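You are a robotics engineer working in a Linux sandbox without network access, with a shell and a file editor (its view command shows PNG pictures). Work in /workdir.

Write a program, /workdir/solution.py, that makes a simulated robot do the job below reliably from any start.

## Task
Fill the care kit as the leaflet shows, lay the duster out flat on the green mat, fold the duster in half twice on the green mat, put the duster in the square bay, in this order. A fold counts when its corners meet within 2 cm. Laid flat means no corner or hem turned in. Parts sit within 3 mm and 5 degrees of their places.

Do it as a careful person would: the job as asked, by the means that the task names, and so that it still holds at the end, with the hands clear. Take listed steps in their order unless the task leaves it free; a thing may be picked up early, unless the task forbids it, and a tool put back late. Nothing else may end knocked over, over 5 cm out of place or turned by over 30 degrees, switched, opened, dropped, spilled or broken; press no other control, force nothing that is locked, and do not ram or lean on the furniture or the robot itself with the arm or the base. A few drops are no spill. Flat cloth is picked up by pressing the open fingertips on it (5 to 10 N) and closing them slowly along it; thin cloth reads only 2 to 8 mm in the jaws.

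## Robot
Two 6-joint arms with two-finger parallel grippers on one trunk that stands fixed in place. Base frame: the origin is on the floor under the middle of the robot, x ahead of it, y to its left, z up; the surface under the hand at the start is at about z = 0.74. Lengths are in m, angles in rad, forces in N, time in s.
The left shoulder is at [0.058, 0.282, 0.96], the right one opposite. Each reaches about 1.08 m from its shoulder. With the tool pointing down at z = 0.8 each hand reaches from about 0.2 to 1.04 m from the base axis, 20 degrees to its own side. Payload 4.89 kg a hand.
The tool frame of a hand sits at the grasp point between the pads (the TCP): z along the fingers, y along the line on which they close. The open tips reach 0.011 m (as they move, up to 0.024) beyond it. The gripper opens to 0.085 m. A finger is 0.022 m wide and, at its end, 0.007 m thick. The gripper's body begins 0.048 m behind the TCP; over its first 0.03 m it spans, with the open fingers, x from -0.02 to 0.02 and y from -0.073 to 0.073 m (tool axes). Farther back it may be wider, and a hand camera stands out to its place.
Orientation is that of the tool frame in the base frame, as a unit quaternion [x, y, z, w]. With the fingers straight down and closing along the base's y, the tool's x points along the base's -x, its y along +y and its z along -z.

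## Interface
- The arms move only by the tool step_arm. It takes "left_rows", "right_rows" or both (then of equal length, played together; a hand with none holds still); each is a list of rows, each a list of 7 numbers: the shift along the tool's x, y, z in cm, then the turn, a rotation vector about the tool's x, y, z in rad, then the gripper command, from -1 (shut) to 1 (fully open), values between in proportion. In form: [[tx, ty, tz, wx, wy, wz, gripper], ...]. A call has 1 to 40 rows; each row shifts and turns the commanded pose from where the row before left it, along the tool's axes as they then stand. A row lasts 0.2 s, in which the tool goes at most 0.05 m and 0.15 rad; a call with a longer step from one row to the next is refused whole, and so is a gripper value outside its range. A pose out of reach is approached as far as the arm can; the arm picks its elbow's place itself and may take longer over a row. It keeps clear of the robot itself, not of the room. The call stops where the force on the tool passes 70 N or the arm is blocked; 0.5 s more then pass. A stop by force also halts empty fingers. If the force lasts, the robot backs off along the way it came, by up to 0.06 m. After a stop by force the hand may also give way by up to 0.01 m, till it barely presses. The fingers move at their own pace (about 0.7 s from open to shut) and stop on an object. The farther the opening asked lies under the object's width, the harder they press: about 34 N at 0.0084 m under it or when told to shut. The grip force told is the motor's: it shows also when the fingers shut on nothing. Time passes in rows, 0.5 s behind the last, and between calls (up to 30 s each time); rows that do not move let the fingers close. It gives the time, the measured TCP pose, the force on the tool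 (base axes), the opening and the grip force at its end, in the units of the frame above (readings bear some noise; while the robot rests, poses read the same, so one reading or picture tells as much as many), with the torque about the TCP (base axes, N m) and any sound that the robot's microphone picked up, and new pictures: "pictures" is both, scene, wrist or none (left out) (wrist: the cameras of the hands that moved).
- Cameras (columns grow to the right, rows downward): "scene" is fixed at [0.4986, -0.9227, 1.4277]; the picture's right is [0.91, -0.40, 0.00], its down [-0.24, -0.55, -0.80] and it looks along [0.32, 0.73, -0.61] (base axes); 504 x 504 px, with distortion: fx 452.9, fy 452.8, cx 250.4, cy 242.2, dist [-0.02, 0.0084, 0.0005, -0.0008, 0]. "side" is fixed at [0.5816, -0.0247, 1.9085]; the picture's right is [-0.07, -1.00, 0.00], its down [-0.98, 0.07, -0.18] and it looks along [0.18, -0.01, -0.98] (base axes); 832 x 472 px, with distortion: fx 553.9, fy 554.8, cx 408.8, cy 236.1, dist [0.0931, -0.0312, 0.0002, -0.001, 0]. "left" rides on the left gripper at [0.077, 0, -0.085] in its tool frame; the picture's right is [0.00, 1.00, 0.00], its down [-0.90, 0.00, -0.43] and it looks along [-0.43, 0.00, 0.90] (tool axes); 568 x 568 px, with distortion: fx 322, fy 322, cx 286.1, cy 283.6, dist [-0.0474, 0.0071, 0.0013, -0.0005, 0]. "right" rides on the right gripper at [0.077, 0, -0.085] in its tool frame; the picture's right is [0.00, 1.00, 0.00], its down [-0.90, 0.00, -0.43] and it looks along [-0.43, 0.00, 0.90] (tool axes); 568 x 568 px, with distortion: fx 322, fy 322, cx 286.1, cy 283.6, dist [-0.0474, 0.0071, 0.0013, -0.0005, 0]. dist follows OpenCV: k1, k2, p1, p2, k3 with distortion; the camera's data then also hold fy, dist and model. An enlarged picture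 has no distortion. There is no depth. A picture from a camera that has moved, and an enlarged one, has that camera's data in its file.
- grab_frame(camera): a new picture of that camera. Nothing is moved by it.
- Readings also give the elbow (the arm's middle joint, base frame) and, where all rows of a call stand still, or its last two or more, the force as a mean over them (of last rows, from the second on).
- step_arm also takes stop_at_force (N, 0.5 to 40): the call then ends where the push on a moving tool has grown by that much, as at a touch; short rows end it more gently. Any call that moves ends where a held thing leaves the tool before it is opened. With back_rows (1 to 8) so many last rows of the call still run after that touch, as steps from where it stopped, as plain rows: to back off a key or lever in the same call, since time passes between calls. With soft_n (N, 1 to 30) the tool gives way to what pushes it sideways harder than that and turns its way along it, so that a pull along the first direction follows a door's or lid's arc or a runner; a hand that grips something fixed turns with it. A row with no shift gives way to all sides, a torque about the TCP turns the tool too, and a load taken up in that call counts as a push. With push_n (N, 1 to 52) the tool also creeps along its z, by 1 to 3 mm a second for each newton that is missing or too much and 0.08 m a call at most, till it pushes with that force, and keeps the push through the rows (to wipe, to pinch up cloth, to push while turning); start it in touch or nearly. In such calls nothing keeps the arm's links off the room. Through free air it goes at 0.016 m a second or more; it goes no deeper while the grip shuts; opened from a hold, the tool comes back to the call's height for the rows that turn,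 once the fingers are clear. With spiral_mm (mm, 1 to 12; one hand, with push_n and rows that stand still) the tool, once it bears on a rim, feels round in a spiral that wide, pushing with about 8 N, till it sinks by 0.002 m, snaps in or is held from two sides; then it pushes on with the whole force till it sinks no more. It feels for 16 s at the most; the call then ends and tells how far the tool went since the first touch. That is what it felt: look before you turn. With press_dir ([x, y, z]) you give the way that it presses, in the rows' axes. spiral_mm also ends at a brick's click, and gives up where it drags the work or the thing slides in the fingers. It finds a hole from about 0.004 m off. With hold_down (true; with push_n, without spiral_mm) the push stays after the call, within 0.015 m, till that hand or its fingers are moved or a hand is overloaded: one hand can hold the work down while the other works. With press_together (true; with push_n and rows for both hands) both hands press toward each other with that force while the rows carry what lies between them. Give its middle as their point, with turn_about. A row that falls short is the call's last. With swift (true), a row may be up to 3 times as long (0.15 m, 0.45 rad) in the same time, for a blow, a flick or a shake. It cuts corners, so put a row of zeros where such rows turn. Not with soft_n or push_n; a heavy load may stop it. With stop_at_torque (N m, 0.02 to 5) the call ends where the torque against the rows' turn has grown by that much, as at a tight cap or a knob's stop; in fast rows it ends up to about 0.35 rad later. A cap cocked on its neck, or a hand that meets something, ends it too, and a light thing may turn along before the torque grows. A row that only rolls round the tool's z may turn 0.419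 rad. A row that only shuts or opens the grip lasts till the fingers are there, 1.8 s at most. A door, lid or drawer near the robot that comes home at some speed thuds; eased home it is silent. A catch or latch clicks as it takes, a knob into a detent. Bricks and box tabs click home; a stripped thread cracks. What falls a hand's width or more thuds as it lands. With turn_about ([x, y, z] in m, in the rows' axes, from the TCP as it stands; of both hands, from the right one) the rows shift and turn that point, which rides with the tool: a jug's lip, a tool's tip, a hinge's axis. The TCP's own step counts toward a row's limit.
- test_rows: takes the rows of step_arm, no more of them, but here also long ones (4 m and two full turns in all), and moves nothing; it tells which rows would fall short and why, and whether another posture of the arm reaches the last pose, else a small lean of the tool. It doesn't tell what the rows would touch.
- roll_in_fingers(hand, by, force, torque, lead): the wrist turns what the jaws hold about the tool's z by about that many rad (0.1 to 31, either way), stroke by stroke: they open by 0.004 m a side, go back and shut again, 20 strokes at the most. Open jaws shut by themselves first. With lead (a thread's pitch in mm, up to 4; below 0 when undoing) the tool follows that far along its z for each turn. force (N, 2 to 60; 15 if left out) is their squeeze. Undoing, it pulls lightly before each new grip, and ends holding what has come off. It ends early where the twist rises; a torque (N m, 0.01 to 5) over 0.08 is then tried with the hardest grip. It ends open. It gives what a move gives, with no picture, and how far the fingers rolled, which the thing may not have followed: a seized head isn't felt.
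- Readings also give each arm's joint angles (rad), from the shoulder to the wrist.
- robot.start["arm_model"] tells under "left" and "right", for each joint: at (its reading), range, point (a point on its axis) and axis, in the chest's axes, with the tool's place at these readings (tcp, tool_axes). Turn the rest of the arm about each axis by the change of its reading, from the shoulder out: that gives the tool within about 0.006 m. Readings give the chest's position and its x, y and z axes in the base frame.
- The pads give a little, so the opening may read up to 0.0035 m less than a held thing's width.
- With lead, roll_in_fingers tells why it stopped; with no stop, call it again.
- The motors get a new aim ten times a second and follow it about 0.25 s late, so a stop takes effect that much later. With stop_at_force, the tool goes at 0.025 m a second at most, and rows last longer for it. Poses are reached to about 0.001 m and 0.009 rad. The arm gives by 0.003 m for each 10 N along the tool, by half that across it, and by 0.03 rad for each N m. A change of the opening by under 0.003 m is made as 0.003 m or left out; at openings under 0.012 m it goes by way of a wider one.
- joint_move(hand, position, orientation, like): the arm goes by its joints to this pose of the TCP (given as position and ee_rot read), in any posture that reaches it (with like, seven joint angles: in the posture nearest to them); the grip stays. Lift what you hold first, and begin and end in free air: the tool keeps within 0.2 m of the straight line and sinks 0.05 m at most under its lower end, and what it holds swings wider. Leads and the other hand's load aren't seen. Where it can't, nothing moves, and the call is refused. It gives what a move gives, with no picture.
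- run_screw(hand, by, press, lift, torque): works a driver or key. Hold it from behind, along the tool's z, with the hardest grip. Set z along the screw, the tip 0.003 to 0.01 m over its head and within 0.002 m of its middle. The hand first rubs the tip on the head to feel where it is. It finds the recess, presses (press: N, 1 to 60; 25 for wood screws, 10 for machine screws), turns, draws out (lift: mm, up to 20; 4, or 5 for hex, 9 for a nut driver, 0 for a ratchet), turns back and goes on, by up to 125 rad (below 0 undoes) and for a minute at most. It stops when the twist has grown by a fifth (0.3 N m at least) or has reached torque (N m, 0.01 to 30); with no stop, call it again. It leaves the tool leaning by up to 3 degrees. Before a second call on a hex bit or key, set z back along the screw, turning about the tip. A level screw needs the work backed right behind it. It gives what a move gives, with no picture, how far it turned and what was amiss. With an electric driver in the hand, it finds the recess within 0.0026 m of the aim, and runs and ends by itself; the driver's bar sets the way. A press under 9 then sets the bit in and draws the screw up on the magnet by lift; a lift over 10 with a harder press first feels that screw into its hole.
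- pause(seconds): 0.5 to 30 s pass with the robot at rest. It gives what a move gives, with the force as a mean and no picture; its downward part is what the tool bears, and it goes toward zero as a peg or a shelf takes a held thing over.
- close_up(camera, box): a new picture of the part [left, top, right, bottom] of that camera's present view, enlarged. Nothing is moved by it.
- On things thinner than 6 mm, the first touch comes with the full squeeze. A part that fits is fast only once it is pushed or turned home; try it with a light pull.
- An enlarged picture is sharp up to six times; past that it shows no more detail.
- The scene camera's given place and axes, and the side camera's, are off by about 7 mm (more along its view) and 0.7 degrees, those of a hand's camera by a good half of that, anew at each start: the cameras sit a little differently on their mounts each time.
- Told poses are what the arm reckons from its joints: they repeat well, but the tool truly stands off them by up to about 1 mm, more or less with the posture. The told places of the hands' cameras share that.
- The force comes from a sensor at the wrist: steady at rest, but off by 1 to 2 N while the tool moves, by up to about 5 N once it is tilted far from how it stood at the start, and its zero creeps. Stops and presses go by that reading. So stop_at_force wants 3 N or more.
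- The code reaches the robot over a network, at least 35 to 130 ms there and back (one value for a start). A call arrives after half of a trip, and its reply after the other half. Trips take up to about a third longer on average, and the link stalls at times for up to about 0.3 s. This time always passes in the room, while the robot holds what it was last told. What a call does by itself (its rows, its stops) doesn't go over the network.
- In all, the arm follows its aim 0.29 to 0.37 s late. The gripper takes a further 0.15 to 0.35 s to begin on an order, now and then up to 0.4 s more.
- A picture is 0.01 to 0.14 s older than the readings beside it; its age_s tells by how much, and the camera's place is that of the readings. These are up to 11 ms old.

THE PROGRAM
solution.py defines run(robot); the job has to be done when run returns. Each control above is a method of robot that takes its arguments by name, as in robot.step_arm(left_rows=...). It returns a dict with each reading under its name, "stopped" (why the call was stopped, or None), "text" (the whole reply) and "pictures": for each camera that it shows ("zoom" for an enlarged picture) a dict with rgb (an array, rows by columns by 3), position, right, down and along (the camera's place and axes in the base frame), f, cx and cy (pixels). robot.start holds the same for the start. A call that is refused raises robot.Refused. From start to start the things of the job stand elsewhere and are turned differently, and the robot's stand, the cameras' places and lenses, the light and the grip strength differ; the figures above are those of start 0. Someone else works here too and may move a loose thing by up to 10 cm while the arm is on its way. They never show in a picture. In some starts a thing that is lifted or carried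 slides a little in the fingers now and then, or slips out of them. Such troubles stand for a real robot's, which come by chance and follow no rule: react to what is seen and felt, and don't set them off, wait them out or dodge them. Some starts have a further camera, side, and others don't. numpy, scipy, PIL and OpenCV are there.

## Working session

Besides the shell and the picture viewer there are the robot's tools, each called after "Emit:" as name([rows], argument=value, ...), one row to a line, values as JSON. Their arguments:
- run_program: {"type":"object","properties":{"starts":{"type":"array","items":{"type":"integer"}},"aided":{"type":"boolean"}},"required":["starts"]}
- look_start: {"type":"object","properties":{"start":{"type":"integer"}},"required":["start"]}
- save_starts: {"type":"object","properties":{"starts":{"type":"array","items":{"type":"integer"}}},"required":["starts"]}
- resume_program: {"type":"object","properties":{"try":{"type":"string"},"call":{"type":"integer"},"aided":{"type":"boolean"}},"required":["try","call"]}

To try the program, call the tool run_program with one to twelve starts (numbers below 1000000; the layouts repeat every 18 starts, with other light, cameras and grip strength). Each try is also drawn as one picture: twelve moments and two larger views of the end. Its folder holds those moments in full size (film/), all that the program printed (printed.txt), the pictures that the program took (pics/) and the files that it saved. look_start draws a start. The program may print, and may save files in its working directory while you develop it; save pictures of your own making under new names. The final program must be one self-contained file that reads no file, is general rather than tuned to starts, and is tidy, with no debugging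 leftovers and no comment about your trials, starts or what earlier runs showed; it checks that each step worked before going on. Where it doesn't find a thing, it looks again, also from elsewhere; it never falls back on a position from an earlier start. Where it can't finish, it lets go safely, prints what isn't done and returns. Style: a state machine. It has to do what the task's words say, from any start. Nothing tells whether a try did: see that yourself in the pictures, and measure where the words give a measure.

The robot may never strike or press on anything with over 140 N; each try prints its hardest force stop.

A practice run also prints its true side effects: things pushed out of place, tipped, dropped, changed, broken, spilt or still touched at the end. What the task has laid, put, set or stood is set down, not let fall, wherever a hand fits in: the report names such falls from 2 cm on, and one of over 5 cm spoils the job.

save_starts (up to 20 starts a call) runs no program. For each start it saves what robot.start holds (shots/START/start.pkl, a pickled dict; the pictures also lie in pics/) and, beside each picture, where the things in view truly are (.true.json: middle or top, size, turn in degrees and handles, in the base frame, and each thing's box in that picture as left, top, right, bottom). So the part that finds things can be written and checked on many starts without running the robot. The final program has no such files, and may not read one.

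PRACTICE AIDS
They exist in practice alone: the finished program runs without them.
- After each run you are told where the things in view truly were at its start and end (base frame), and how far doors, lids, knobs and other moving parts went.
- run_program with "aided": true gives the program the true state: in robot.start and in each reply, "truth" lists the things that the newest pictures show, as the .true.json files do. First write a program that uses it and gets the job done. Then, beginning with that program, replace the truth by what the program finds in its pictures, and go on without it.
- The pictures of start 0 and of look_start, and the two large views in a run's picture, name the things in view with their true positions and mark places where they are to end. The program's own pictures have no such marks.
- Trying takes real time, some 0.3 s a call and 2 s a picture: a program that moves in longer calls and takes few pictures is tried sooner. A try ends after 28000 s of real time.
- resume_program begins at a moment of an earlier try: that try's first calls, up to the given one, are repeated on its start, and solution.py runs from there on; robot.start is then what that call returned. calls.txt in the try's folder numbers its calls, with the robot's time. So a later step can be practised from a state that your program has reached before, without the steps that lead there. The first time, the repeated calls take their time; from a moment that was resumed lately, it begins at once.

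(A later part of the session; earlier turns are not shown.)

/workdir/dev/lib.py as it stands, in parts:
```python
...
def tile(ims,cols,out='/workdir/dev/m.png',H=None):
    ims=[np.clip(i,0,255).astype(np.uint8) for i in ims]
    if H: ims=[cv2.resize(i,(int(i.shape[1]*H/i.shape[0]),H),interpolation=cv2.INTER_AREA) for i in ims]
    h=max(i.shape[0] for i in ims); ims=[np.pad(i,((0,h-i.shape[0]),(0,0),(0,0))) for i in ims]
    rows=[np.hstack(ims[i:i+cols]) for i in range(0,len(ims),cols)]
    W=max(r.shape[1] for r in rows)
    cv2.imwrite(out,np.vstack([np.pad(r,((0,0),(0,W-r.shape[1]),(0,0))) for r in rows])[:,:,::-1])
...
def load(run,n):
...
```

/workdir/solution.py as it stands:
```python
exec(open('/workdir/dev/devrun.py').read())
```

```bash
cd /workdir && cat src/p_kit.py src/y_run.py; cat dev/devrun.py dev/lib.py dev/sum.sh dev/show.sh
```

```text
# ---------------------------------------------------------------- filling the kit

Sighting = namedtuple("Sighting", "pose floor lying")
PLAY = 0.022
SKIM = 0.015


def is_yellow(view):
    return (view.tone @ BLUE < -0.3) & (np.abs(view.tone @ RED) < 0.17)


class Kit:
    """The states that put the four parts into their pockets, in the order of the leaflet."""

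    def __init__(self, station, then):
        self.station, self.arms, self.then = station, station.arms, then
        self.waiting = list(PARTS)
        self.seen = {}
        self.heap = np.zeros((0, 2))
        self.tray = None
        self.tries = Counter()

    @property
    def part(self):
        return self.waiting[0]

    # ---- states

    def find_part(self):
        """Finds the next part and decides what it needs."""
        if not self.waiting:
            return self.check_kit
        self.tries[self.part] += 1
        if self.tries[self.part] > 12:
            raise Trouble("the %s cannot be brought into its pocket" % self.part.name)
        if self.tray is None:
            self.measure_tray()
        for hand, view in self.search():
            for xy in self.candidates(self.part, view):
                sighting = self.inspect(self.part, xy, view)
                if sighting is not None:
                    self.seen[self.part] = sighting
                    if sighting.lying:
                        return self.stand_part_up
                    return self.insert_part if self.is_staged(sighting) else self.stage_part
        raise Trouble("the %s is not to be seen" % self.part.name)

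    def stage_part(self):
        """Brings the part to a free spot on the mat, where the right hand can take it squarely."""
        pose, floor, _ = self.seen[self.part]
        hand = self.hand_for(pose)
        yaw, width = self.freest_grasp(pose, floor)
        if self.grasp(hand, pose, floor, yaw, width):
            self.bring_to_stage(hand, floor)
        return self.find_part

    def insert_part(self):
        """Centres the part between the right hand's fingers, carries it over and seats it."""
        part, pose = self.part, self.seen[self.part].pose
        self.measure_tray(part)
        pocket = placed(part.pocket, self.tray)
        final = self.tray[2] + np.pi / 2 * part.round
        yaw = final if part.round else wrap(pose[2], np.pi)
        if not self.grasp("right", pose, 0.0, yaw - np.copysign(np.pi / 2, yaw), part.length):
            return self.find_part
        self.let_go("right", part.length, part.height - part.tips + 0.008)
        if not self.grasp("right", self.arms.place("right"), 0.0, yaw, part.width, look=False):
            return self.find_part
        rest = self.arms.place("right")[2]
        if not self.carry("right", 0.0, pocket, tool(final)):
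            return self.find_part
        if tray_is_at(self.station.snap("right"), self.tray) and self.seat(pocket, tool(final), rest + TRAY_FLOOR):
            self.let_go("right", part.width - 0.014, part.height - part.tips + 0.012)
            return self.check_part
        self.bring_to_stage("right", self.arms.place("right")[2] - rest)
        return self.find_part

    def check_part(self):
        """Presses lightly on the part: it is home if its top is at the right height, over its pocket."""
        top = BENCH_Z + TRAY_FLOOR + self.part.height + tip_reach(SHUT)
        self.arms.move("right", Aim(gap=SHUT))
        self.arms.move("right", Aim([*self.arms.place("right")[:2], top - 0.004], speed=CREEP / 2), stop_at_force=5)
        low_enough = self.arms.place("right")[2] < top + 0.0025
        if self.is_seated(self.part, self.view_pockets()) and low_enough:
            self.seen.pop(self.waiting.pop(0))
        else:
            self.seen[self.part] = Sighting(np.append(placed(self.part.pocket, self.tray), 0.0), TRAY_FLOOR, False)
        return self.find_part

    def check_kit(self):
        view = self.view_pockets()
        self.waiting = [part for part in PARTS if not self.is_seated(part, view)]
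        return self.find_part if self.waiting else self.then

    def stand_part_up(self):
        raise Trouble("the %s has fallen over" % self.part.name)

    # ---- looking

    def search(self):
        """Pictures in which the part may be: first where it was last, then all over the bench."""
        last = self.seen.get(self.part)
        if last is not None and self.tries[self.part] > 1:
            hand = self.hand_for(last.pose)
            yield hand, self.station.look(hand, last.pose[:2] - (0.03, 0.0), 0.22)
        for hand, ahead, left, height, yaw in (
                ("left", -0.09, 0.33, 0.30, 0.0), ("right", -0.06, -0.15, 0.30, 0.0),
                ("left", -0.02, 0.45, 0.26, 1.2), ("left", -0.02, 0.2, 0.26, -1.2),
                ("right", -0.04, -0.45, 0.28, 0.0), ("right", 0.03, -0.1, 0.28, 1.2)):
            view = self.station.look(hand, self.station.on_mat(ahead, left), height, yaw)
            self.note_obstacles(view)
            yield hand, view

    def bench_plan(self):
        return Plan(self.station.on_mat(0.02, 0.0), 0.25, 0.75, 0.004)

    def candidates(self, part, view):
        """Places where the view may show the part, best first."""
        fits = [max((fit_part(part, [view], xy, lying=lying) for lying in (False, part.height > 0.04)),
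                    key=lambda fit: fit[2]) for xy in spot_part(part, view, self.bench_plan())]
        return [pose for pose, area, share in sorted(fits, key=lambda fit: -fit[2]) if share > 0.45 and area > 100]

    def note_obstacles(self, view):
        for part in self.waiting[1:]:
            for pose in self.candidates(part, view)[:1]:
                self.seen[part] = Sighting(pose, 0.0, False)
        plan = Plan(self.station.on_mat(0.05, 0.25), 0.27, 0.5, 0.01)
        points = lifted(plan.xy, 0.02)
        yellow = view.at(view.pixels(points), is_yellow(view).astype(np.float32)) * view.sees(points) > 0.5
        self.heap = np.vstack([self.heap[~view.sees(lifted(self.heap, 0.02))],
                               plan.xy[morph(yellow, cv2.MORPH_OPEN, 1)]])

    def inspect(self, part, pose, wide_view):
        """Looks at a place from close by. Gives how the part stands or lies there, or None."""
        hand = self.hand_for(pose)
        views = [self.station.look(hand, pose[:2] + (0.03, 0.0), CLEAR), wide_view]
        floors = (TRAY_FLOOR, INSERT_HEIGHT, TRAY_HEIGHT + 0.004) if self.over_tray(pose[:2], 0.01) else (0.0,)
        fits = [(*fit_part(part, views, pose[:2], floor, lying), floor, lying)
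                for floor in floors for lying in {False, part.height > 0.04}]
        pose, _, share, floor, lying = max(fits, key=lambda fit: fit[1] * (2 - 1 / (fit[2] + 1e-6)))
        return Sighting(pose, floor, lying) if share > 0.55 else None

    def measure_tray(self, part=None):
        """Finds the tray; exactly so round the part's pocket."""
        station = self.station
        for attempt in range(4):
            if self.tray is None or attempt:
                view = station.look("right", station.on_mat(-0.02 - 0.04 * (attempt // 2), -0.31), 0.25)
                rough = spot_tray(view, station.mat)
                self.tray = None if rough is None else fit_tray(view, rough, self.waiting)
            if self.tray is not None and part is not None:
                view = station.look("right", placed(part.pocket, self.tray), CLEAR, np.pi / 2 * (attempt % 2))
                self.tray = fit_tray(view, self.tray, self.waiting)
            if self.tray is not None:
                return
        raise Trouble("the tray is not to be seen")

    def view_pockets(self):
        for _ in range(2):
            view = self.station.look("right", placed((0.055, 0.0), self.tray), CLEAR + 0.01, self.tray[2])
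            pose = fit_tray(view, self.tray, self.waiting[1:])
            if pose is not None:
                self.tray = pose
                break
            self.tray = None
            self.measure_tray()
        return view

    def is_seated(self, part, view):
        pocket = placed(part.pocket, self.tray)
        pose, _, share = fit_part(part, [view], pocket, TRAY_FLOOR)
        return share > 0.5 and norm(pose[:2] - pocket) < 0.004

    # ---- planning

    def hand_for(self, pose):
        return "right" if stretch_of("right", pose) < 0.87 or pose[1] < self.station.mat[1] - 0.1 else "left"

    def over_tray(self, xy, margin):
        local = placed(np.asarray(xy) - self.tray[:2], (0, 0, -self.tray[2]))
        return (np.abs(local) < TRAY_HALF + margin).all(-1)

    def obstacles(self):
        """All but the part in work, as upright cylinders: rows of x, y, radius, height."""
        rows = [(*xy, 0.008, 0.04) for xy in self.heap]
        rim = placed(box_outline(*TRAY_HALF, 16)[0], self.tray)
        rows += [(*xy, 0.002, TRAY_HEIGHT) for xy in rim]
        for part in PARTS:
            if part not in self.waiting:
                pose, floor = np.append(placed(part.pocket, self.tray), self.tray[2]), TRAY_FLOOR
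            elif part is not self.part and part in self.seen:
                pose, floor, _ = self.seen[part]
            else:
                continue
            for along in np.linspace(-0.5, 0.5, 4) * (part.length - part.width):
                rows.append((*placed((along, 0.0), pose), part.width / 2, floor + part.height))
        return np.array(rows)

    def room_at(self, xy):
        things = self.obstacles()
        return np.min(norm(things[:, :2] - xy[:2]) - things[:, 2])

    def is_staged(self, sighting):
        return sighting.floor == 0 and stretch_of("right", sighting.pose) < 0.87 and self.room_at(sighting.pose) > 0.08

    def hand_room(self, xy, yaw, gap, tips, things):
        """For each obstacle, how far it stays from a hand with its tips so high at the places xy."""
        rise = things[:, 3] - tips
        span = np.interp(rise, (0.0, 0.03, 0.045, 0.06), (gap / 2 + 0.009, gap / 2 + 0.012, gap / 2 + 0.03, 0.072))
        half = np.column_stack([np.interp(rise, (0.03, 0.06), (0.012, 0.02)), span])
        local = placed(things[:, :2] - np.asarray(xy)[..., None, :2], (0, 0, -yaw))
        return np.where(rise > -0.003, norm(np.maximum(np.abs(local) - half, 0)) - things[:, 2], 1.0)

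    def freest_grasp(self, pose, floor):
        """The hand's yaw that leaves most room to the neighbours, and the width held at that yaw."""
        part, things = self.part, self.obstacles()
        if part.round:
            choices = [(yaw, part.width, 0.004 * abs(yaw)) for yaw in np.radians(np.arange(-90, 91, 15))]
        else:
            choices = [(wrap(pose[2], np.pi), part.width, 0.0), (wrap(pose[2] + np.pi / 2, np.pi), part.length, 0.02)]
        return max(choices, key=lambda c: min(
            0.025, self.hand_room(pose, c[0], min(c[1] + PLAY, OPEN), floor + part.tips, things).min()) - c[2])[:2]

    def way(self, start, goal, yaws):
        """A short, low way for the held part: its places, and how high its foot must be at each."""
        part, things = self.part, self.obstacles()
        best = None
        for bend in np.vstack([[(start + goal) / 2], Plan((start + goal) / 2, 0.2, 0.2, 0.04).xy.reshape(-1, 2)]):
            if not -0.17 < bend[0] - self.station.mat[0] < 0.12:
                continue
            way = np.vstack([np.linspace(start, bend, 13)[:-1], np.linspace(bend, goal, 13)])
            room = norm(things[:, :2] - way[:, None]) - things[:, 2] - part.length / 2
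            for yaw in yaws:
                room = np.minimum(room, self.hand_room(way, yaw, part.width, part.tips + SKIM, things))
            tight = room < np.minimum(0.015, np.minimum(room[0], room[-1]) - 0.003).clip(0.003)
            heights = ndimage.maximum_filter1d(np.max(tight * things[:, 3], 1), 3) + SKIM
            cost = np.sum(norm(np.diff(way, axis=0)) * (1 + 60 * heights[1:]))
            if best is None or cost < best[0]:
                best = cost, way, heights
        return best[1:]

    # ---- handling

    def grasp(self, hand, pose, floor, yaw, width, look=True):
        """Takes hold of the part from above. Tells whether the fingers hold it."""
        part, arms, gap = self.part, self.arms, min(width + PLAY, OPEN)
        place = lifted(pose, floor + part.tips + tip_reach(width))
        above = place + (part.height - part.tips + 0.008) * UP
        if look:
            self.station.make_room(hand, place)
            arms.move(hand, *arms.approach(hand, above, tool(yaw), gap), Aim())
            now, _, share = fit_part(part, [self.station.snap(hand)], pose[:2], floor)
            if share < 0.45 or norm(now[:2] - pose[:2]) > 0.005:
                return False
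        else:
            arms.move(hand, Aim(above, tool(yaw), gap))
        if arms.move(hand, Aim(place, speed=CREEP), stop_at_force=4):
            arms.move(hand, Aim(gap=width - 0.01))
            if abs(arms.width(hand) - width) < 0.004:
                return True
        self.let_go(hand, width)
        return False

    def let_go(self, hand, width, rise=None):
        here = self.arms.place(hand)
        rise = BENCH_Z + CLEAR - here[2] if rise is None else rise
        self.arms.move(hand, Aim(gap=min(width + PLAY, OPEN)), Aim(), Aim(here + max(rise, 0) * UP, speed=CARRY))

    def carry(self, hand, floor, goal, turn=None):
        """Carries the held part, whose foot is floor high now, until it hangs low over goal."""
        arms = self.arms
        start, width = arms.place(hand), arms.width(hand)
        self.station.make_room(hand, goal)
        turns = [arms.turn(hand)] + [turn] * (turn is not None)
        way, heights = self.way(start[:2], goal, [bearing(-t.apply((1, 0, 0))) for t in turns])
        heights[0] = max(heights[0], floor + SKIM * (floor <= TRAY_FLOOR))
        heights = np.maximum(heights, self.over_tray(way, 0.0) * (TRAY_HEIGHT + 0.01))
        places = np.column_stack([way, start[2] - floor + heights])
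        keep = [0] + [i for i in range(1, len(way) - 1) if norm(places[i - 1] + places[i + 1] - 2 * places[i]) > 1e-6]
        aims = [Aim(place, turn if i else None, speed=CARRY) for i, place in enumerate(places[keep + [-1]])]
        if arms.move(hand, *aims) and abs(arms.width(hand) - width) < 0.003:
            self.foot = heights[-1]
            return True
        self.lost(hand, width)
        return False

    def lost(self, hand, width):
        """The part has left the fingers: they open and rise, and it will be sought below them."""
        self.seen[self.part] = Sighting(np.append(self.arms.place(hand)[:2], 0.0), 0.0, False)
        self.let_go(hand, width)

    def bring_to_stage(self, hand, floor):
        """Sets the held part down on a free spot of the mat that both hands reach."""
        arms, mat = self.arms, self.station.mat
        spots = [placed((ahead, left - 0.3 * mat[1]), mat) for ahead in (-0.09, -0.04) for left in (-0.03, 0.02, -0.08)]
        spot = max(spots, key=lambda xy: min(self.room_at(xy), 0.11))
        width = arms.width(hand)
        if self.carry(hand, floor, spot):
            arms.move(hand, Aim(arms.place(hand) - (self.foot + 0.01) * UP, speed=CREEP), stop_at_force=3)
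            self.lost(hand, width)

    def seat(self, pocket, turn, level):
        """Lowers the held part into its pocket; level is the TCP's height with the part home."""
        arms, width = self.arms, self.arms.width("right")

        def sunk():
            return arms.place("right")[2] < level + 0.007 and abs(arms.width("right") - width) < 0.003

        mouth = np.append(pocket, level + INSERT_HEIGHT - TRAY_FLOOR + 0.004)
        arms.move("right", Aim(mouth, turn, speed=CREEP), stop_at_force=3)
        arms.settle("right", np.append(pocket, arms.place("right")[2]), turn, 0.0004)
        arms.move("right", Aim(arms.place("right") - 0.02 * UP, speed=CREEP / 2), stop_at_force=4)
        if not sunk():
            arms.move("right", Aim(rows=8), push_n=8)
        if not sunk():
            arms.move("right", Aim(rows=3), push_n=8, spiral_mm=4)
        return sunk()


# ---------------------------------------------------------------- the state machine

def run(robot):
    station = Station(robot)
    kit = Kit(station, None)

    def prepare():
        station.find_mat()
        for hand in HANDS:
            station.calibrate(hand)
        return kit.find_part

    state = prepare
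    try:
        while state is not None:
            state = state()
    except (Trouble, robot.Refused) as trouble:
        print("Not done:", trouble)
    station.rest(*HANDS)
import sys, inspect, functools, traceback
exec(open('/workdir/dev/lib.py').read())
T0=time.time(); LOG=open('log.txt','w')
def log(*a): print(*a,file=LOG,flush=True)
def short(x):
    if isinstance(x,View): return 'V'
    if isinstance(x,Part): return x.name
    if isinstance(x,Rot): return 'R'
    if isinstance(x,np.ndarray): return str(np.round(x,4).tolist()) if x.size<9 else 'A%s'%(x.shape,)
    if isinstance(x,(float,np.floating)): return '%.4g'%x
    if isinstance(x,dict): return '{'+','.join('%s:%s'%(k,short(v)) for k,v in x.items())+'}'
    if isinstance(x,(list,tuple)): return '('+','.join(map(short,x[:8]))+')'
    if inspect.ismethod(x): return x.__name__
    return str(x)[:40]
TRUTH={}
class Proxy:
    def __init__(s,r): s.r=r; s.start=r.start; s.Refused=r.Refused; s.n=0; s.note(r.start)
    def note(s,r):
        for t in r.get('truth') or []: TRUTH[t['name'].split()[-1]]=t
    def __getattr__(s,name):
        def call(**k):
            r=getattr(s.r,name)(**k); s.n+=1; s.note(r)
            who='<'.join(f.function for f in inspect.stack(0)[1:6] if f.function not in('together','move','call','wrapped','run','<module>','_run_code','_run_module_as_main'))
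            if name=='step_arm':
                hs=[h for h in HANDS if h+'_rows' in k]
                log('   #%d t=%.0f/%.0f'%(s.n,r['clock'],time.time()-T0),who,{a:b for a,b in k.items() if 'rows' not in a} or '',*['%s%s F%s w%.1f'%(h[0],np.round(r[h+'_position'],4).tolist(),r[h+'_wrist_force'],1000*r[h+'_gripper_width']) for h in hs],('STOP '+r['stopped'][:90]) if r['stopped'] else '')
            elif name=='grab_frame':
                tr={t['name'].split()[-1]:t for t in r.get('truth') or []}
                log('   #%d pic'%s.n,k['camera'],*['%s%s%s'%(n,t['centre'],' TILT%s'%t['tilt'] if t.get('tilt') else '') for n,t in tr.items() if n in WATCH and 'centre' in t],*([tr['duster']['own_corners'],tr['duster']['lies_open'],tr['duster']['top_z']] if 'duster' in tr and 'cloth' in WATCH else []))
            return r
        return call
WATCH={'tin','brush','bottle','slicker','tray'}
def trace(cls,*names):
    for n in names:
        def mk(f,n):
            @functools.wraps(f)
            def wrapped(*a,**k):
                r=f(*a,**k); log(n+short(a[1:] if cls else a),'->',short(r)); return r
            return wrapped
        if cls: setattr(cls,n,mk(getattr(cls,n),n))
        else: globals()[n]=mk(globals()[n],n)
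trace(Kit,'find_part','stage_part','insert_part','check_part','check_kit','stand_part_up','inspect','is_seated','grasp','seat','carry')
trace(None,'tray_is_at','fit_tray','fit_mat')
_cal=Station.calibrate
def calibrate(self,hand):
    _cal(self,hand); pickle.dump(dict(mount=self.mount,bench=self.bench,mat=self.mat),open('cal.pkl','wb'))
Station.calibrate=calibrate
_run=run
def run(robot):
    _run(Proxy(robot))
import glob,os,pickle,json,time,sys
for _f in sorted(glob.glob('/workdir/src/[a-y]_*.py')): exec(compile(open(_f).read(),_f,'exec'))
np.set_printoptions(precision=4,suppress=True,linewidth=200)
def tile(ims,cols,out='/workdir/dev/m.png',H=None):
    ims=[np.clip(i,0,255).astype(np.uint8) for i in ims]
    if H: ims=[cv2.resize(i,(int(i.shape[1]*H/i.shape[0]),H),interpolation=cv2.INTER_AREA) for i in ims]
    h=max(i.shape[0] for i in ims); ims=[np.pad(i,((0,h-i.shape[0]),(0,0),(0,0))) for i in ims]
    rows=[np.hstack(ims[i:i+cols]) for i in range(0,len(ims),cols)]
    W=max(r.shape[1] for r in rows)
    cv2.imwrite(out,np.vstack([np.pad(r,((0,0),(0,W-r.shape[1]),(0,0))) for r in rows])[:,:,::-1])
import re,ast
def picfile(run,n):
    L=[int(m) for m in re.findall(r'#(\d+) pic',open('/workdir/runs/%s/log.txt'%run).read())]
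    F=[f for f in sorted(glob.glob('/workdir/runs/%s/pics/*.png'%run),key=lambda f:int(os.path.basename(f).split('_')[0])) if not os.path.basename(f).startswith('000')]
    return F[L.index(n)]
def load(run,n):
    f=picfile(run,n); p=json.load(open(f[:-3]+'json')); p['rgb']=cv2.imread(f)[:,:,::-1]; h=f.split('_')[-1][:-4]
    txt=open('/workdir/runs/%s/log.txt'%run).read()
    cal='/workdir/runs/%s/cal.pkl'%run
    if os.path.exists(cal):
        C=pickle.load(open(cal,'rb')); return View(p,mount=C['mount'][h],bench=C['bench'][h])
    M=[ast.literal_eval(m) for m in re.findall(r'fit_mat.*-> (.*)',txt)]
    rgb=cv2.imread(picfile(run,3 if h=='left' else 10))[:,:,::-1].astype(np.float32)
    return View(p,mount=np.array(M[h=='right'][1]),bench=np.median(tones(rgb[is_wood(rgb)]),0))
#!/bin/bash
# one line of states per try
for d in /workdir/runs/$1_*; do echo "== $(basename $d): $(grep -o '^[a-z_]*()\|left the tool\|^grasp(.*False\|^seat.*False\|^is_seated.*False\|^tray_is.*False\|spiral_mm\|push_n\|TILT[0-9][0-9][0-9]*' $d/log.txt | sed -e 's/()//; s/(.*False/-NO/; s/_part//' | grep -v '^find$' | uniq | tr '\n' ' ')"; done
#!/bin/bash
# show.sh run pattern before after [max]
grep -v 'look<' /workdir/runs/$1/log.txt | grep -m${5:-1} -B$3 -A$4 -e "$2" | sed -e 's/stopped in row/row/; s/; the commanded.*//; s/the force on the tool changed.*/force/' | cut -c1-${W:-190}
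```

View /workdir/start0/pics/000_scene.png

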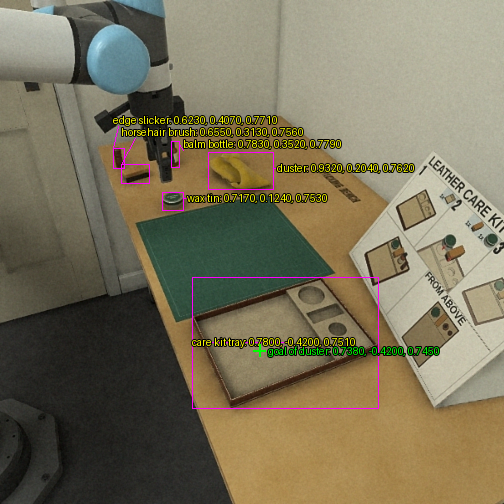

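```bash
cd /workdir && cat dev/mo.py; ls runs; ls runs/005_start1 runs/005_start1/pics runs/006_start1/pics; nproc; free -g
```

```text
import time, pickle, os, sys
import numpy as np, cv2
from scipy.spatial.transform import Rotation as Rot
T0 = time.time()
HANDS = ('left', 'right')
LOG = open('log.txt', 'w') if os.getcwd().startswith('/workdir/runs') else sys.stdout
def log(*a):
    print(*a, file=LOG, flush=True)
def thing(r, name):
    for t in r.get('truth') or []:
        if t['name'] == name: return t
def brief(r, tag=''):
    d = thing(r, 'duster')
    log(tag, 't=%.1f' % r['clock'], 'STOP' if r['stopped'] else '', *['%s%s F%s w%.1f' % (h[0], np.round(r[h + '_position'],3).tolist(), r[h + '_wrist_force'], 1000*r[h + '_gripper_width']) for h in HANDS], (d['own_corners'], d['lies_open'], d['top_z']) if d else '', 'real %.0f' % (time.time() - T0))
def down(yaw=0.0, lean=(0, 0)):
    """Fingers down, turned by yaw about the vertical, then leaned by |lean| so the tips point toward lean."""
    return Rot.from_rotvec([lean[1], -lean[0], 0]) * Rot.from_euler('z', yaw) * Rot.from_quat([0, 1, 0, 0])
def grip(w): return float(np.clip(w / 0.0425 - 1, -1, 1))
class Rig:
    def __init__(s, robot):
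        s.r = robot; s.last = robot.start
        s.g = {h: (-1.0 if s.width(h) < 0.01 else grip(s.width(h))) for h in HANDS}
    def pos(s, h): return np.array(s.last[h + '_position'])
    def rot(s, h): return Rot.from_quat(s.last[h + '_ee_rot'])
    def width(s, h): return s.last[h + '_gripper_width']
    def go(s, *ways, step=0.045, nmin=1, turn=0.14, tag=None, **kw):
        """ways: dicts hand -> (pos, rot, grip)"""
        hands = [h for h in HANDS if any(h in w for w in ways)]
        at = {h: (s.pos(h), s.rot(h)) for h in hands}; rows = {h: [] for h in hands}
        for w in ways:
            n = w.get('n', nmin); to = {}; g0 = dict(s.g)
            for h in hands:
                t = tuple(w.get(h, ())) + (None,) * 3
                to[h] = (at[h][0] if t[0] is None else np.array(t[0], float), at[h][1] if t[1] is None else t[1])
                if t[2] is not None: s.g[h] = t[2]
                n = max(n, int(np.ceil(np.linalg.norm(to[h][0] - at[h][0]) / w.get('step', step))), int(np.ceil((at[h][1].inv() * to[h][1]).magnitude() / turn)))
            for h in hands:
                dp = (to[h][0] - at[h][0]) / n; rv = (at[h][1].inv() * to[h][1]).as_rotvec() / n
                for i in range(n):
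                    Rc = at[h][1] * Rot.from_rotvec(rv * i)
                    gg = g0[h] + (s.g[h] - g0[h]) * (i + 1) / n if w.get('ramp') else s.g[h]
                    rows[h].append([*map(float, Rc.inv().apply(dp) * 100), *map(float, rv), float(np.clip(gg,-1,1))])
                at[h] = to[h]
        N = len(rows[hands[0]]); pics = kw.pop('pictures', None)
        for i in range(0, N, 40):
            k = dict(kw)
            if pics and i + 40 >= N: k['pictures'] = pics
            s.last = s.r.step_arm(**{h + '_rows': rows[h][i:i + 40] for h in hands}, **k)
            if s.last['stopped']: break
        if tag: brief(s.last, tag)
        if s.last['stopped'] and 'stop_at_force' not in kw: log('   STOPPED', s.last['stopped'])
        return s.last
    def pinch(s, T, op=0.04, push=6):
        """T: hand -> (xy, R)"""
        s.go({h: ([*T[h][0], 0.86], T[h][1], grip(op)) for h in T}, {h: ([*T[h][0], 0.769],) for h in T})
        s.go({h: ([*T[h][0], 0.765],) for h in T}, tag='near')
        s.go({**{h: (None, None, -1) for h in T}, 'n': 6, 'ramp': True}, {**{h: () for h in T}, 'n': 1}, push_n=push, tag='pinch')

def project(pic, P):
    P = np.asarray(P, float) - np.asarray(pic['position'])
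    z = P @ np.asarray(pic['along']); x = P @ np.asarray(pic['right']) / z; y = P @ np.asarray(pic['down']) / z
    k1, k2, p1, p2, k3 = pic.get('dist', np.zeros(5)); r2 = x * x + y * y; k = 1 + r2 * (k1 + r2 * (k2 + r2 * k3))
    return np.stack([pic['f'] * (x * k + 2 * p1 * x * y + p2 * (r2 + 2 * x * x)) + pic['cx'], pic.get('fy', pic['f']) * (y * k + p1 * (r2 + 2 * y * y) + 2 * p2 * x * y) + pic['cy']], -1)
def topview(pic, cx, cy, half=0.22, res=0.001, z=0.74):
    a = np.arange(half, -half, -res); X, Y = np.meshgrid(cx + a, cy + a, indexing='ij')
    uv = project(pic, np.stack([X, Y, np.full_like(X, z)], -1)).astype(np.float32)
    return cv2.remap(pic['rgb'], uv[..., 0], uv[..., 1], cv2.INTER_LINEAR)
NV=[0]
def look(g, c, tag):
    g.go({'right':([0.765,c-0.02,1.07],down(0),1),'left':([0.65,c+0.36,1.0],down(),1)})
    r=g.r.grab_frame(camera='right'); r2=dict(g.last); r2['truth']=r.get('truth'); brief(r2,tag)
    cv2.imwrite('v%02d_%s.png'%(NV[0],tag), topview(r['pictures']['right'],0.79,c)[:,:,::-1]); NV[0]+=1
    d=thing(r,'duster')
    return np.array(d['own_corners']) if d else None
def unit(v): v=np.array(v,float); return v/np.linalg.norm(v)
def yaw_for(closing, near=0.0):
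    a=np.arctan2(closing[1],closing[0])-np.pi/2
    return near+(a-near+np.pi/2)%np.pi-np.pi/2
def wrench(g,h):
    R=g.rot(h).inv(); F=R.apply(g.last[h+'_wrist_force']); T=R.apply(g.last[h+'_ft_torque'])
    return T[0]+0.023*F[1]
def pinch2(g,T,op=0.03,push=10,n=4,hover=0.80):
    """T: hand -> (xy of the tips, R)"""
    def at(h,z): return np.array([*T[h][0],0.74+z])-T[h][1].apply([0,0,0.0235])
    def low(h): return 0.011*abs(T[h][1].as_matrix()[2,0])
    g.go({h:(at(h,hover-0.765),T[h][1],grip(op)) for h in T},{h:(at(h,0.008+low(h)),) for h in T})
    g.go({h:(at(h,0.0035+low(h)),T[h][1]) for h in T})
    z={h:wrench(g,h) for h in T}
    kw=dict(push_n=push)
    h0=list(T)[0]
    if low(h0)>0.001: kw['press_dir']=T[h0][1].inv().apply([0,0,-1]).tolist()
    g.go({**{h:() for h in T},'n':2},**kw)
    for i in range(2):
        tq={h:wrench(g,h)-z[h] for h in T}; log('  tq',{h:round(v,2) for h,v in tq.items()})
        if max(map(abs,tq.values()))<0.09: break
        g.go({h:(None,g.rot(h)*Rot.from_euler('x',tq[h]/14)) for h in T},{**{h:() for h in T},'n':2},**kw)
    g.go({**{h:(None,None,-1) for h in T},'n':n,'ramp':True},{**{h:() for h in T},'n':1},tag='pinch',**kw)
    return all(g.width(h)>0.0008 for h in T)
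002_start0
003_start0
004_start0
005_start1
005_start12
005_start17
005_start2
005_start3
005_start9
006_start1
007_start1
008_start1
009_start1
010_start0
010_start11
010_start12
010_start17
010_start3
010_start4
010_start7
010_start8
011_start1
012_start0
012_start18
012_start36
012_start54
012_start72
012_start90
013_start0
013_start18
014_start0
014_start17
014_start3
014_start72
014_start8
014_start90
015_start0
015_start17
015_start3
015_start72
015_start8
015_start90
016_start0
016_start26
016_start3
016_start35
016_start90
runs/005_start1:
calls.txt
film
film.png
pics
printed.txt
solution.py

runs/005_start1/pics:
000_left.json
000_left.png
000_right.json
000_right.png
000_scene.json
000_scene.png
000_side.json
000_side.png
014_right.json
014_right.png

runs/006_start1/pics:
015_right.json
015_right.png
021_left.json
021_left.png
021_right.json
021_right.png
021_scene.json
021_scene.png
022_left.json
022_left.png
022_right.json
022_right.png
022_scene.json
022_scene.png
025_left.json
025_left.png
025_right.json
025_right.png
025_scene.json
025_scene.png
026_left.json
026_left.png
026_right.json
026_right.png
026_scene.json
026_scene.png
2
               total        used        free      shared  buff/cache   available
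Mem:               3           0           3           0           0           3
Swap:              0           0           0
```

```bash
cd /workdir && cat > dev/v6.py <<'E'
exec(open('/workdir/dev/lib.py').read())
ims=[cv2.imread(sorted(glob.glob('/workdir/runs/005_start%d/pics/01*_right.png'%s))[0])[:,:,::-1] for s in (1,2,3,9,12,17)]
tile(ims,3,H=480)
E
python dev/v6.py; ls runs/00[6-9]* runs/011*; cat runs/005_start1/solution.py | head -60; python - <<'E'
import json,glob
for s in range(18):
    T={}
    for f in glob.glob('/workdir/shots/%d/pics/*.true.json'%s):
        d=json.load(open(f)); d=d if isinstance(d,list) else d.get('things',d)
        for t in d: T[t['name'].split()[-1]]=t
    c=T['mat']['top'][1]
    print(s,c,[(n,round(T[n]['centre'][0],2),round(T[n]['centre'][1]-c,2)) for n in ('tin','brush','bottle','slicker','duster') if n in T])
E
```

```text
runs/006_start1:
calls.txt
film
film.png
log.txt
pics
printed.txt
solution.py

runs/007_start1:
calls.txt
film
film.png
log.txt
pics
printed.txt
solution.py
v00_second.png

runs/008_start1:
calls.txt
film
film.png
log.txt
pics
printed.txt
solution.py
v00_second.png

runs/009_start1:
calls.txt
film
film.png
log.txt
pics
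printed.txt
solution.py
v00_end.png

runs/011_start1:
calls.txt
film
film.png
log.txt
pics
printed.txt
solution.py
import sys; sys.path.insert(0,'/workdir/dev')
from base import *
def pinch(robot,g,h,xy,R,op=0.0,push=6):
    r = g.go(**{h:([xy[0],xy[1],0.86],R,op)})
    r = g.go(**{h:([xy[0],xy[1],0.772],R,op)}, step=0.03)
    r = g.go(**{h:([xy[0],xy[1],0.745],)}, step=0.005, stop_at_force=4); brief(r,'touch')
    rows=[[0,0,0,0,0,0,float(a)] for a in np.linspace(op,-1,6)]+[[0,0,0,0,0,0,-1]]*1
    r = robot.step_arm(**{h+'_rows':rows}, push_n=push); brief(r,'pinch')
    g.p[h]=np.array(r[h+'_position']); g.g[h]=-1
def run(robot):
    print(time.time())
    g = Rig(robot)
    d=thing(robot.start,'duster'); c=thing(robot.start,'green mat')['top'][1]
    k=np.array(d['own_corners'][0]); m=np.array(d['centre'])
    u=(m-k)[:2]; u/=np.linalg.norm(u)
    pinch(robot,g,'left',k[:2]+0.018*u,down(np.pi/2))
    p=g.p['left']
    r = g.go(left=([p[0]-0.05,p[1]-0.08,0.98],), right=([0.6,c-0.45,1.05],)); brief(r,'lift')
    Rt=Rot.from_euler('x',-0.8)*down(np.pi/2)
    r = g.go(left=([0.78,c+0.0,1.20],Rt)); brief(r,'lift')
    rows=[]
    for i in range(3):
        rows+=[[0,10,0,0,0,0,-1],[0,-10,0,0,0,0,-1]]
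    r = robot.step_arm(left_rows=rows, swift=True); brief(r,'shake')
    r = g.go(left=([0.78,c-0.15,1.15],Rt)); brief(r,'lift')
    r = g.go(left=([0.78,c-0.13,1.08],Rt)); brief(r,'lift')
    r = g.go(left=([0.78,c+0.22,0.79],Rt)); brief(r,'lay')
    r = g.go(right=([0.74,c-0.08,0.98],down(0,-0.0)),pictures='wrist'); brief(r,'look')
    print(time.time())
0 -0.11 [('tin', 0.72, 0.23), ('brush', 0.66, 0.42), ('bottle', 0.78, 0.46), ('slicker', 0.62, 0.52), ('duster', 0.93, 0.31)]
1 -0.01 [('tin', 0.65, 0.22), ('brush', 0.78, 0.42), ('bottle', 0.66, 0.31), ('slicker', 0.64, 0.39), ('duster', 0.9, 0.28)]
2 -0.01 [('tin', 0.65, 0.27), ('brush', 0.72, 0.45), ('bottle', 0.72, 0.25), ('slicker', 0.71, 0.32), ('duster', 0.88, 0.3)]
3 0.04 [('tin', 0.72, 0.2), ('brush', 0.65, 0.21), ('bottle', 0.67, 0.4), ('slicker', 0.76, 0.31), ('duster', 0.91, 0.29)]
4 -0.11 [('tin', 0.74, 0.48), ('brush', 0.66, 0.39), ('bottle', 0.73, 0.21), ('slicker', 0.69, 0.3), ('duster', 0.9, 0.25)]
5 -0.11 [('tin', 0.76, 0.38), ('brush', 0.62, 0.28), ('bottle', 0.72, 0.27), ('slicker', 0.8, 0.46), ('duster', 0.87, 0.29)]
6 0.04 [('tin', 0.65, 0.2), ('brush', 0.69, 0.29), ('bottle', 0.68, 0.4), ('slicker', 0.72, 0.21), ('duster', 0.88, 0.32)]
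7 -0.01 [('tin', 0.76, 0.09), ('brush', 0.73, 0.43), ('bottle', 0.71, 0.33), ('slicker', 0.65, 0.26), ('duster', 0.91, 0.26)]
8 -0.11 [('tin', 0.6, 0.22), ('brush', 0.73, 0.42), ('bottle', 0.71, 0.26), ('slicker', 0.61, 0.39), ('duster', 0.93, 0.27)]
9 0.04 [('tin', 0.63, 0.21), ('brush', 0.63, 0.35), ('bottle', 0.71, 0.27), ('slicker', 0.75, 0.21), ('duster', 0.92, 0.34)]
10 -0.11 [('tin', 0.7, 0.23), ('brush', 0.76, 0.37), ('bottle', 0.82, 0.51), ('slicker', 0.63, 0.31), ('duster', 0.9, 0.25)]
11 -0.11 [('tin', 0.68, 0.21), ('brush', 0.77, 0.38), ('bottle', 0.66, 0.44), ('slicker', 0.71, 0.3), ('duster', 0.93, 0.27)]
12 -0.06 [('tin', 0.64, 0.34), ('brush', 0.66, 0.45), ('bottle', 0.79, 0.37), ('slicker', 0.72, 0.32), ('duster', 0.93, 0.29)]
13 -0.11 [('tin', 0.69, 0.21), ('brush', 0.68, 0.47), ('bottle', 0.69, 0.31), ('slicker', 0.76, 0.31), ('duster', 0.88, 0.26)]
14 -0.01 [('tin', 0.64, 0.21), ('brush', 0.78, 0.36), ('bottle', 0.76, 0.43), ('slicker', 0.65, 0.38), ('duster', 0.89, 0.26)]
15 -0.11 [('tin', 0.65, 0.35), ('brush', 0.69, 0.47), ('bottle', 0.73, 0.32), ('slicker', 0.65, 0.22), ('duster', 0.85, 0.26)]
16 -0.11 [('tin', 0.69, 0.2), ('brush', 0.67, 0.44), ('bottle', 0.75, 0.5), ('slicker', 0.8, 0.34), ('duster', 0.93, 0.26)]
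17 0.09 [('tin', 0.64, 0.24), ('brush', 0.74, 0.44), ('bottle', 0.83, 0.46), ('slicker', 0.61, 0.36), ('duster', 0.88, 0.22)]
```

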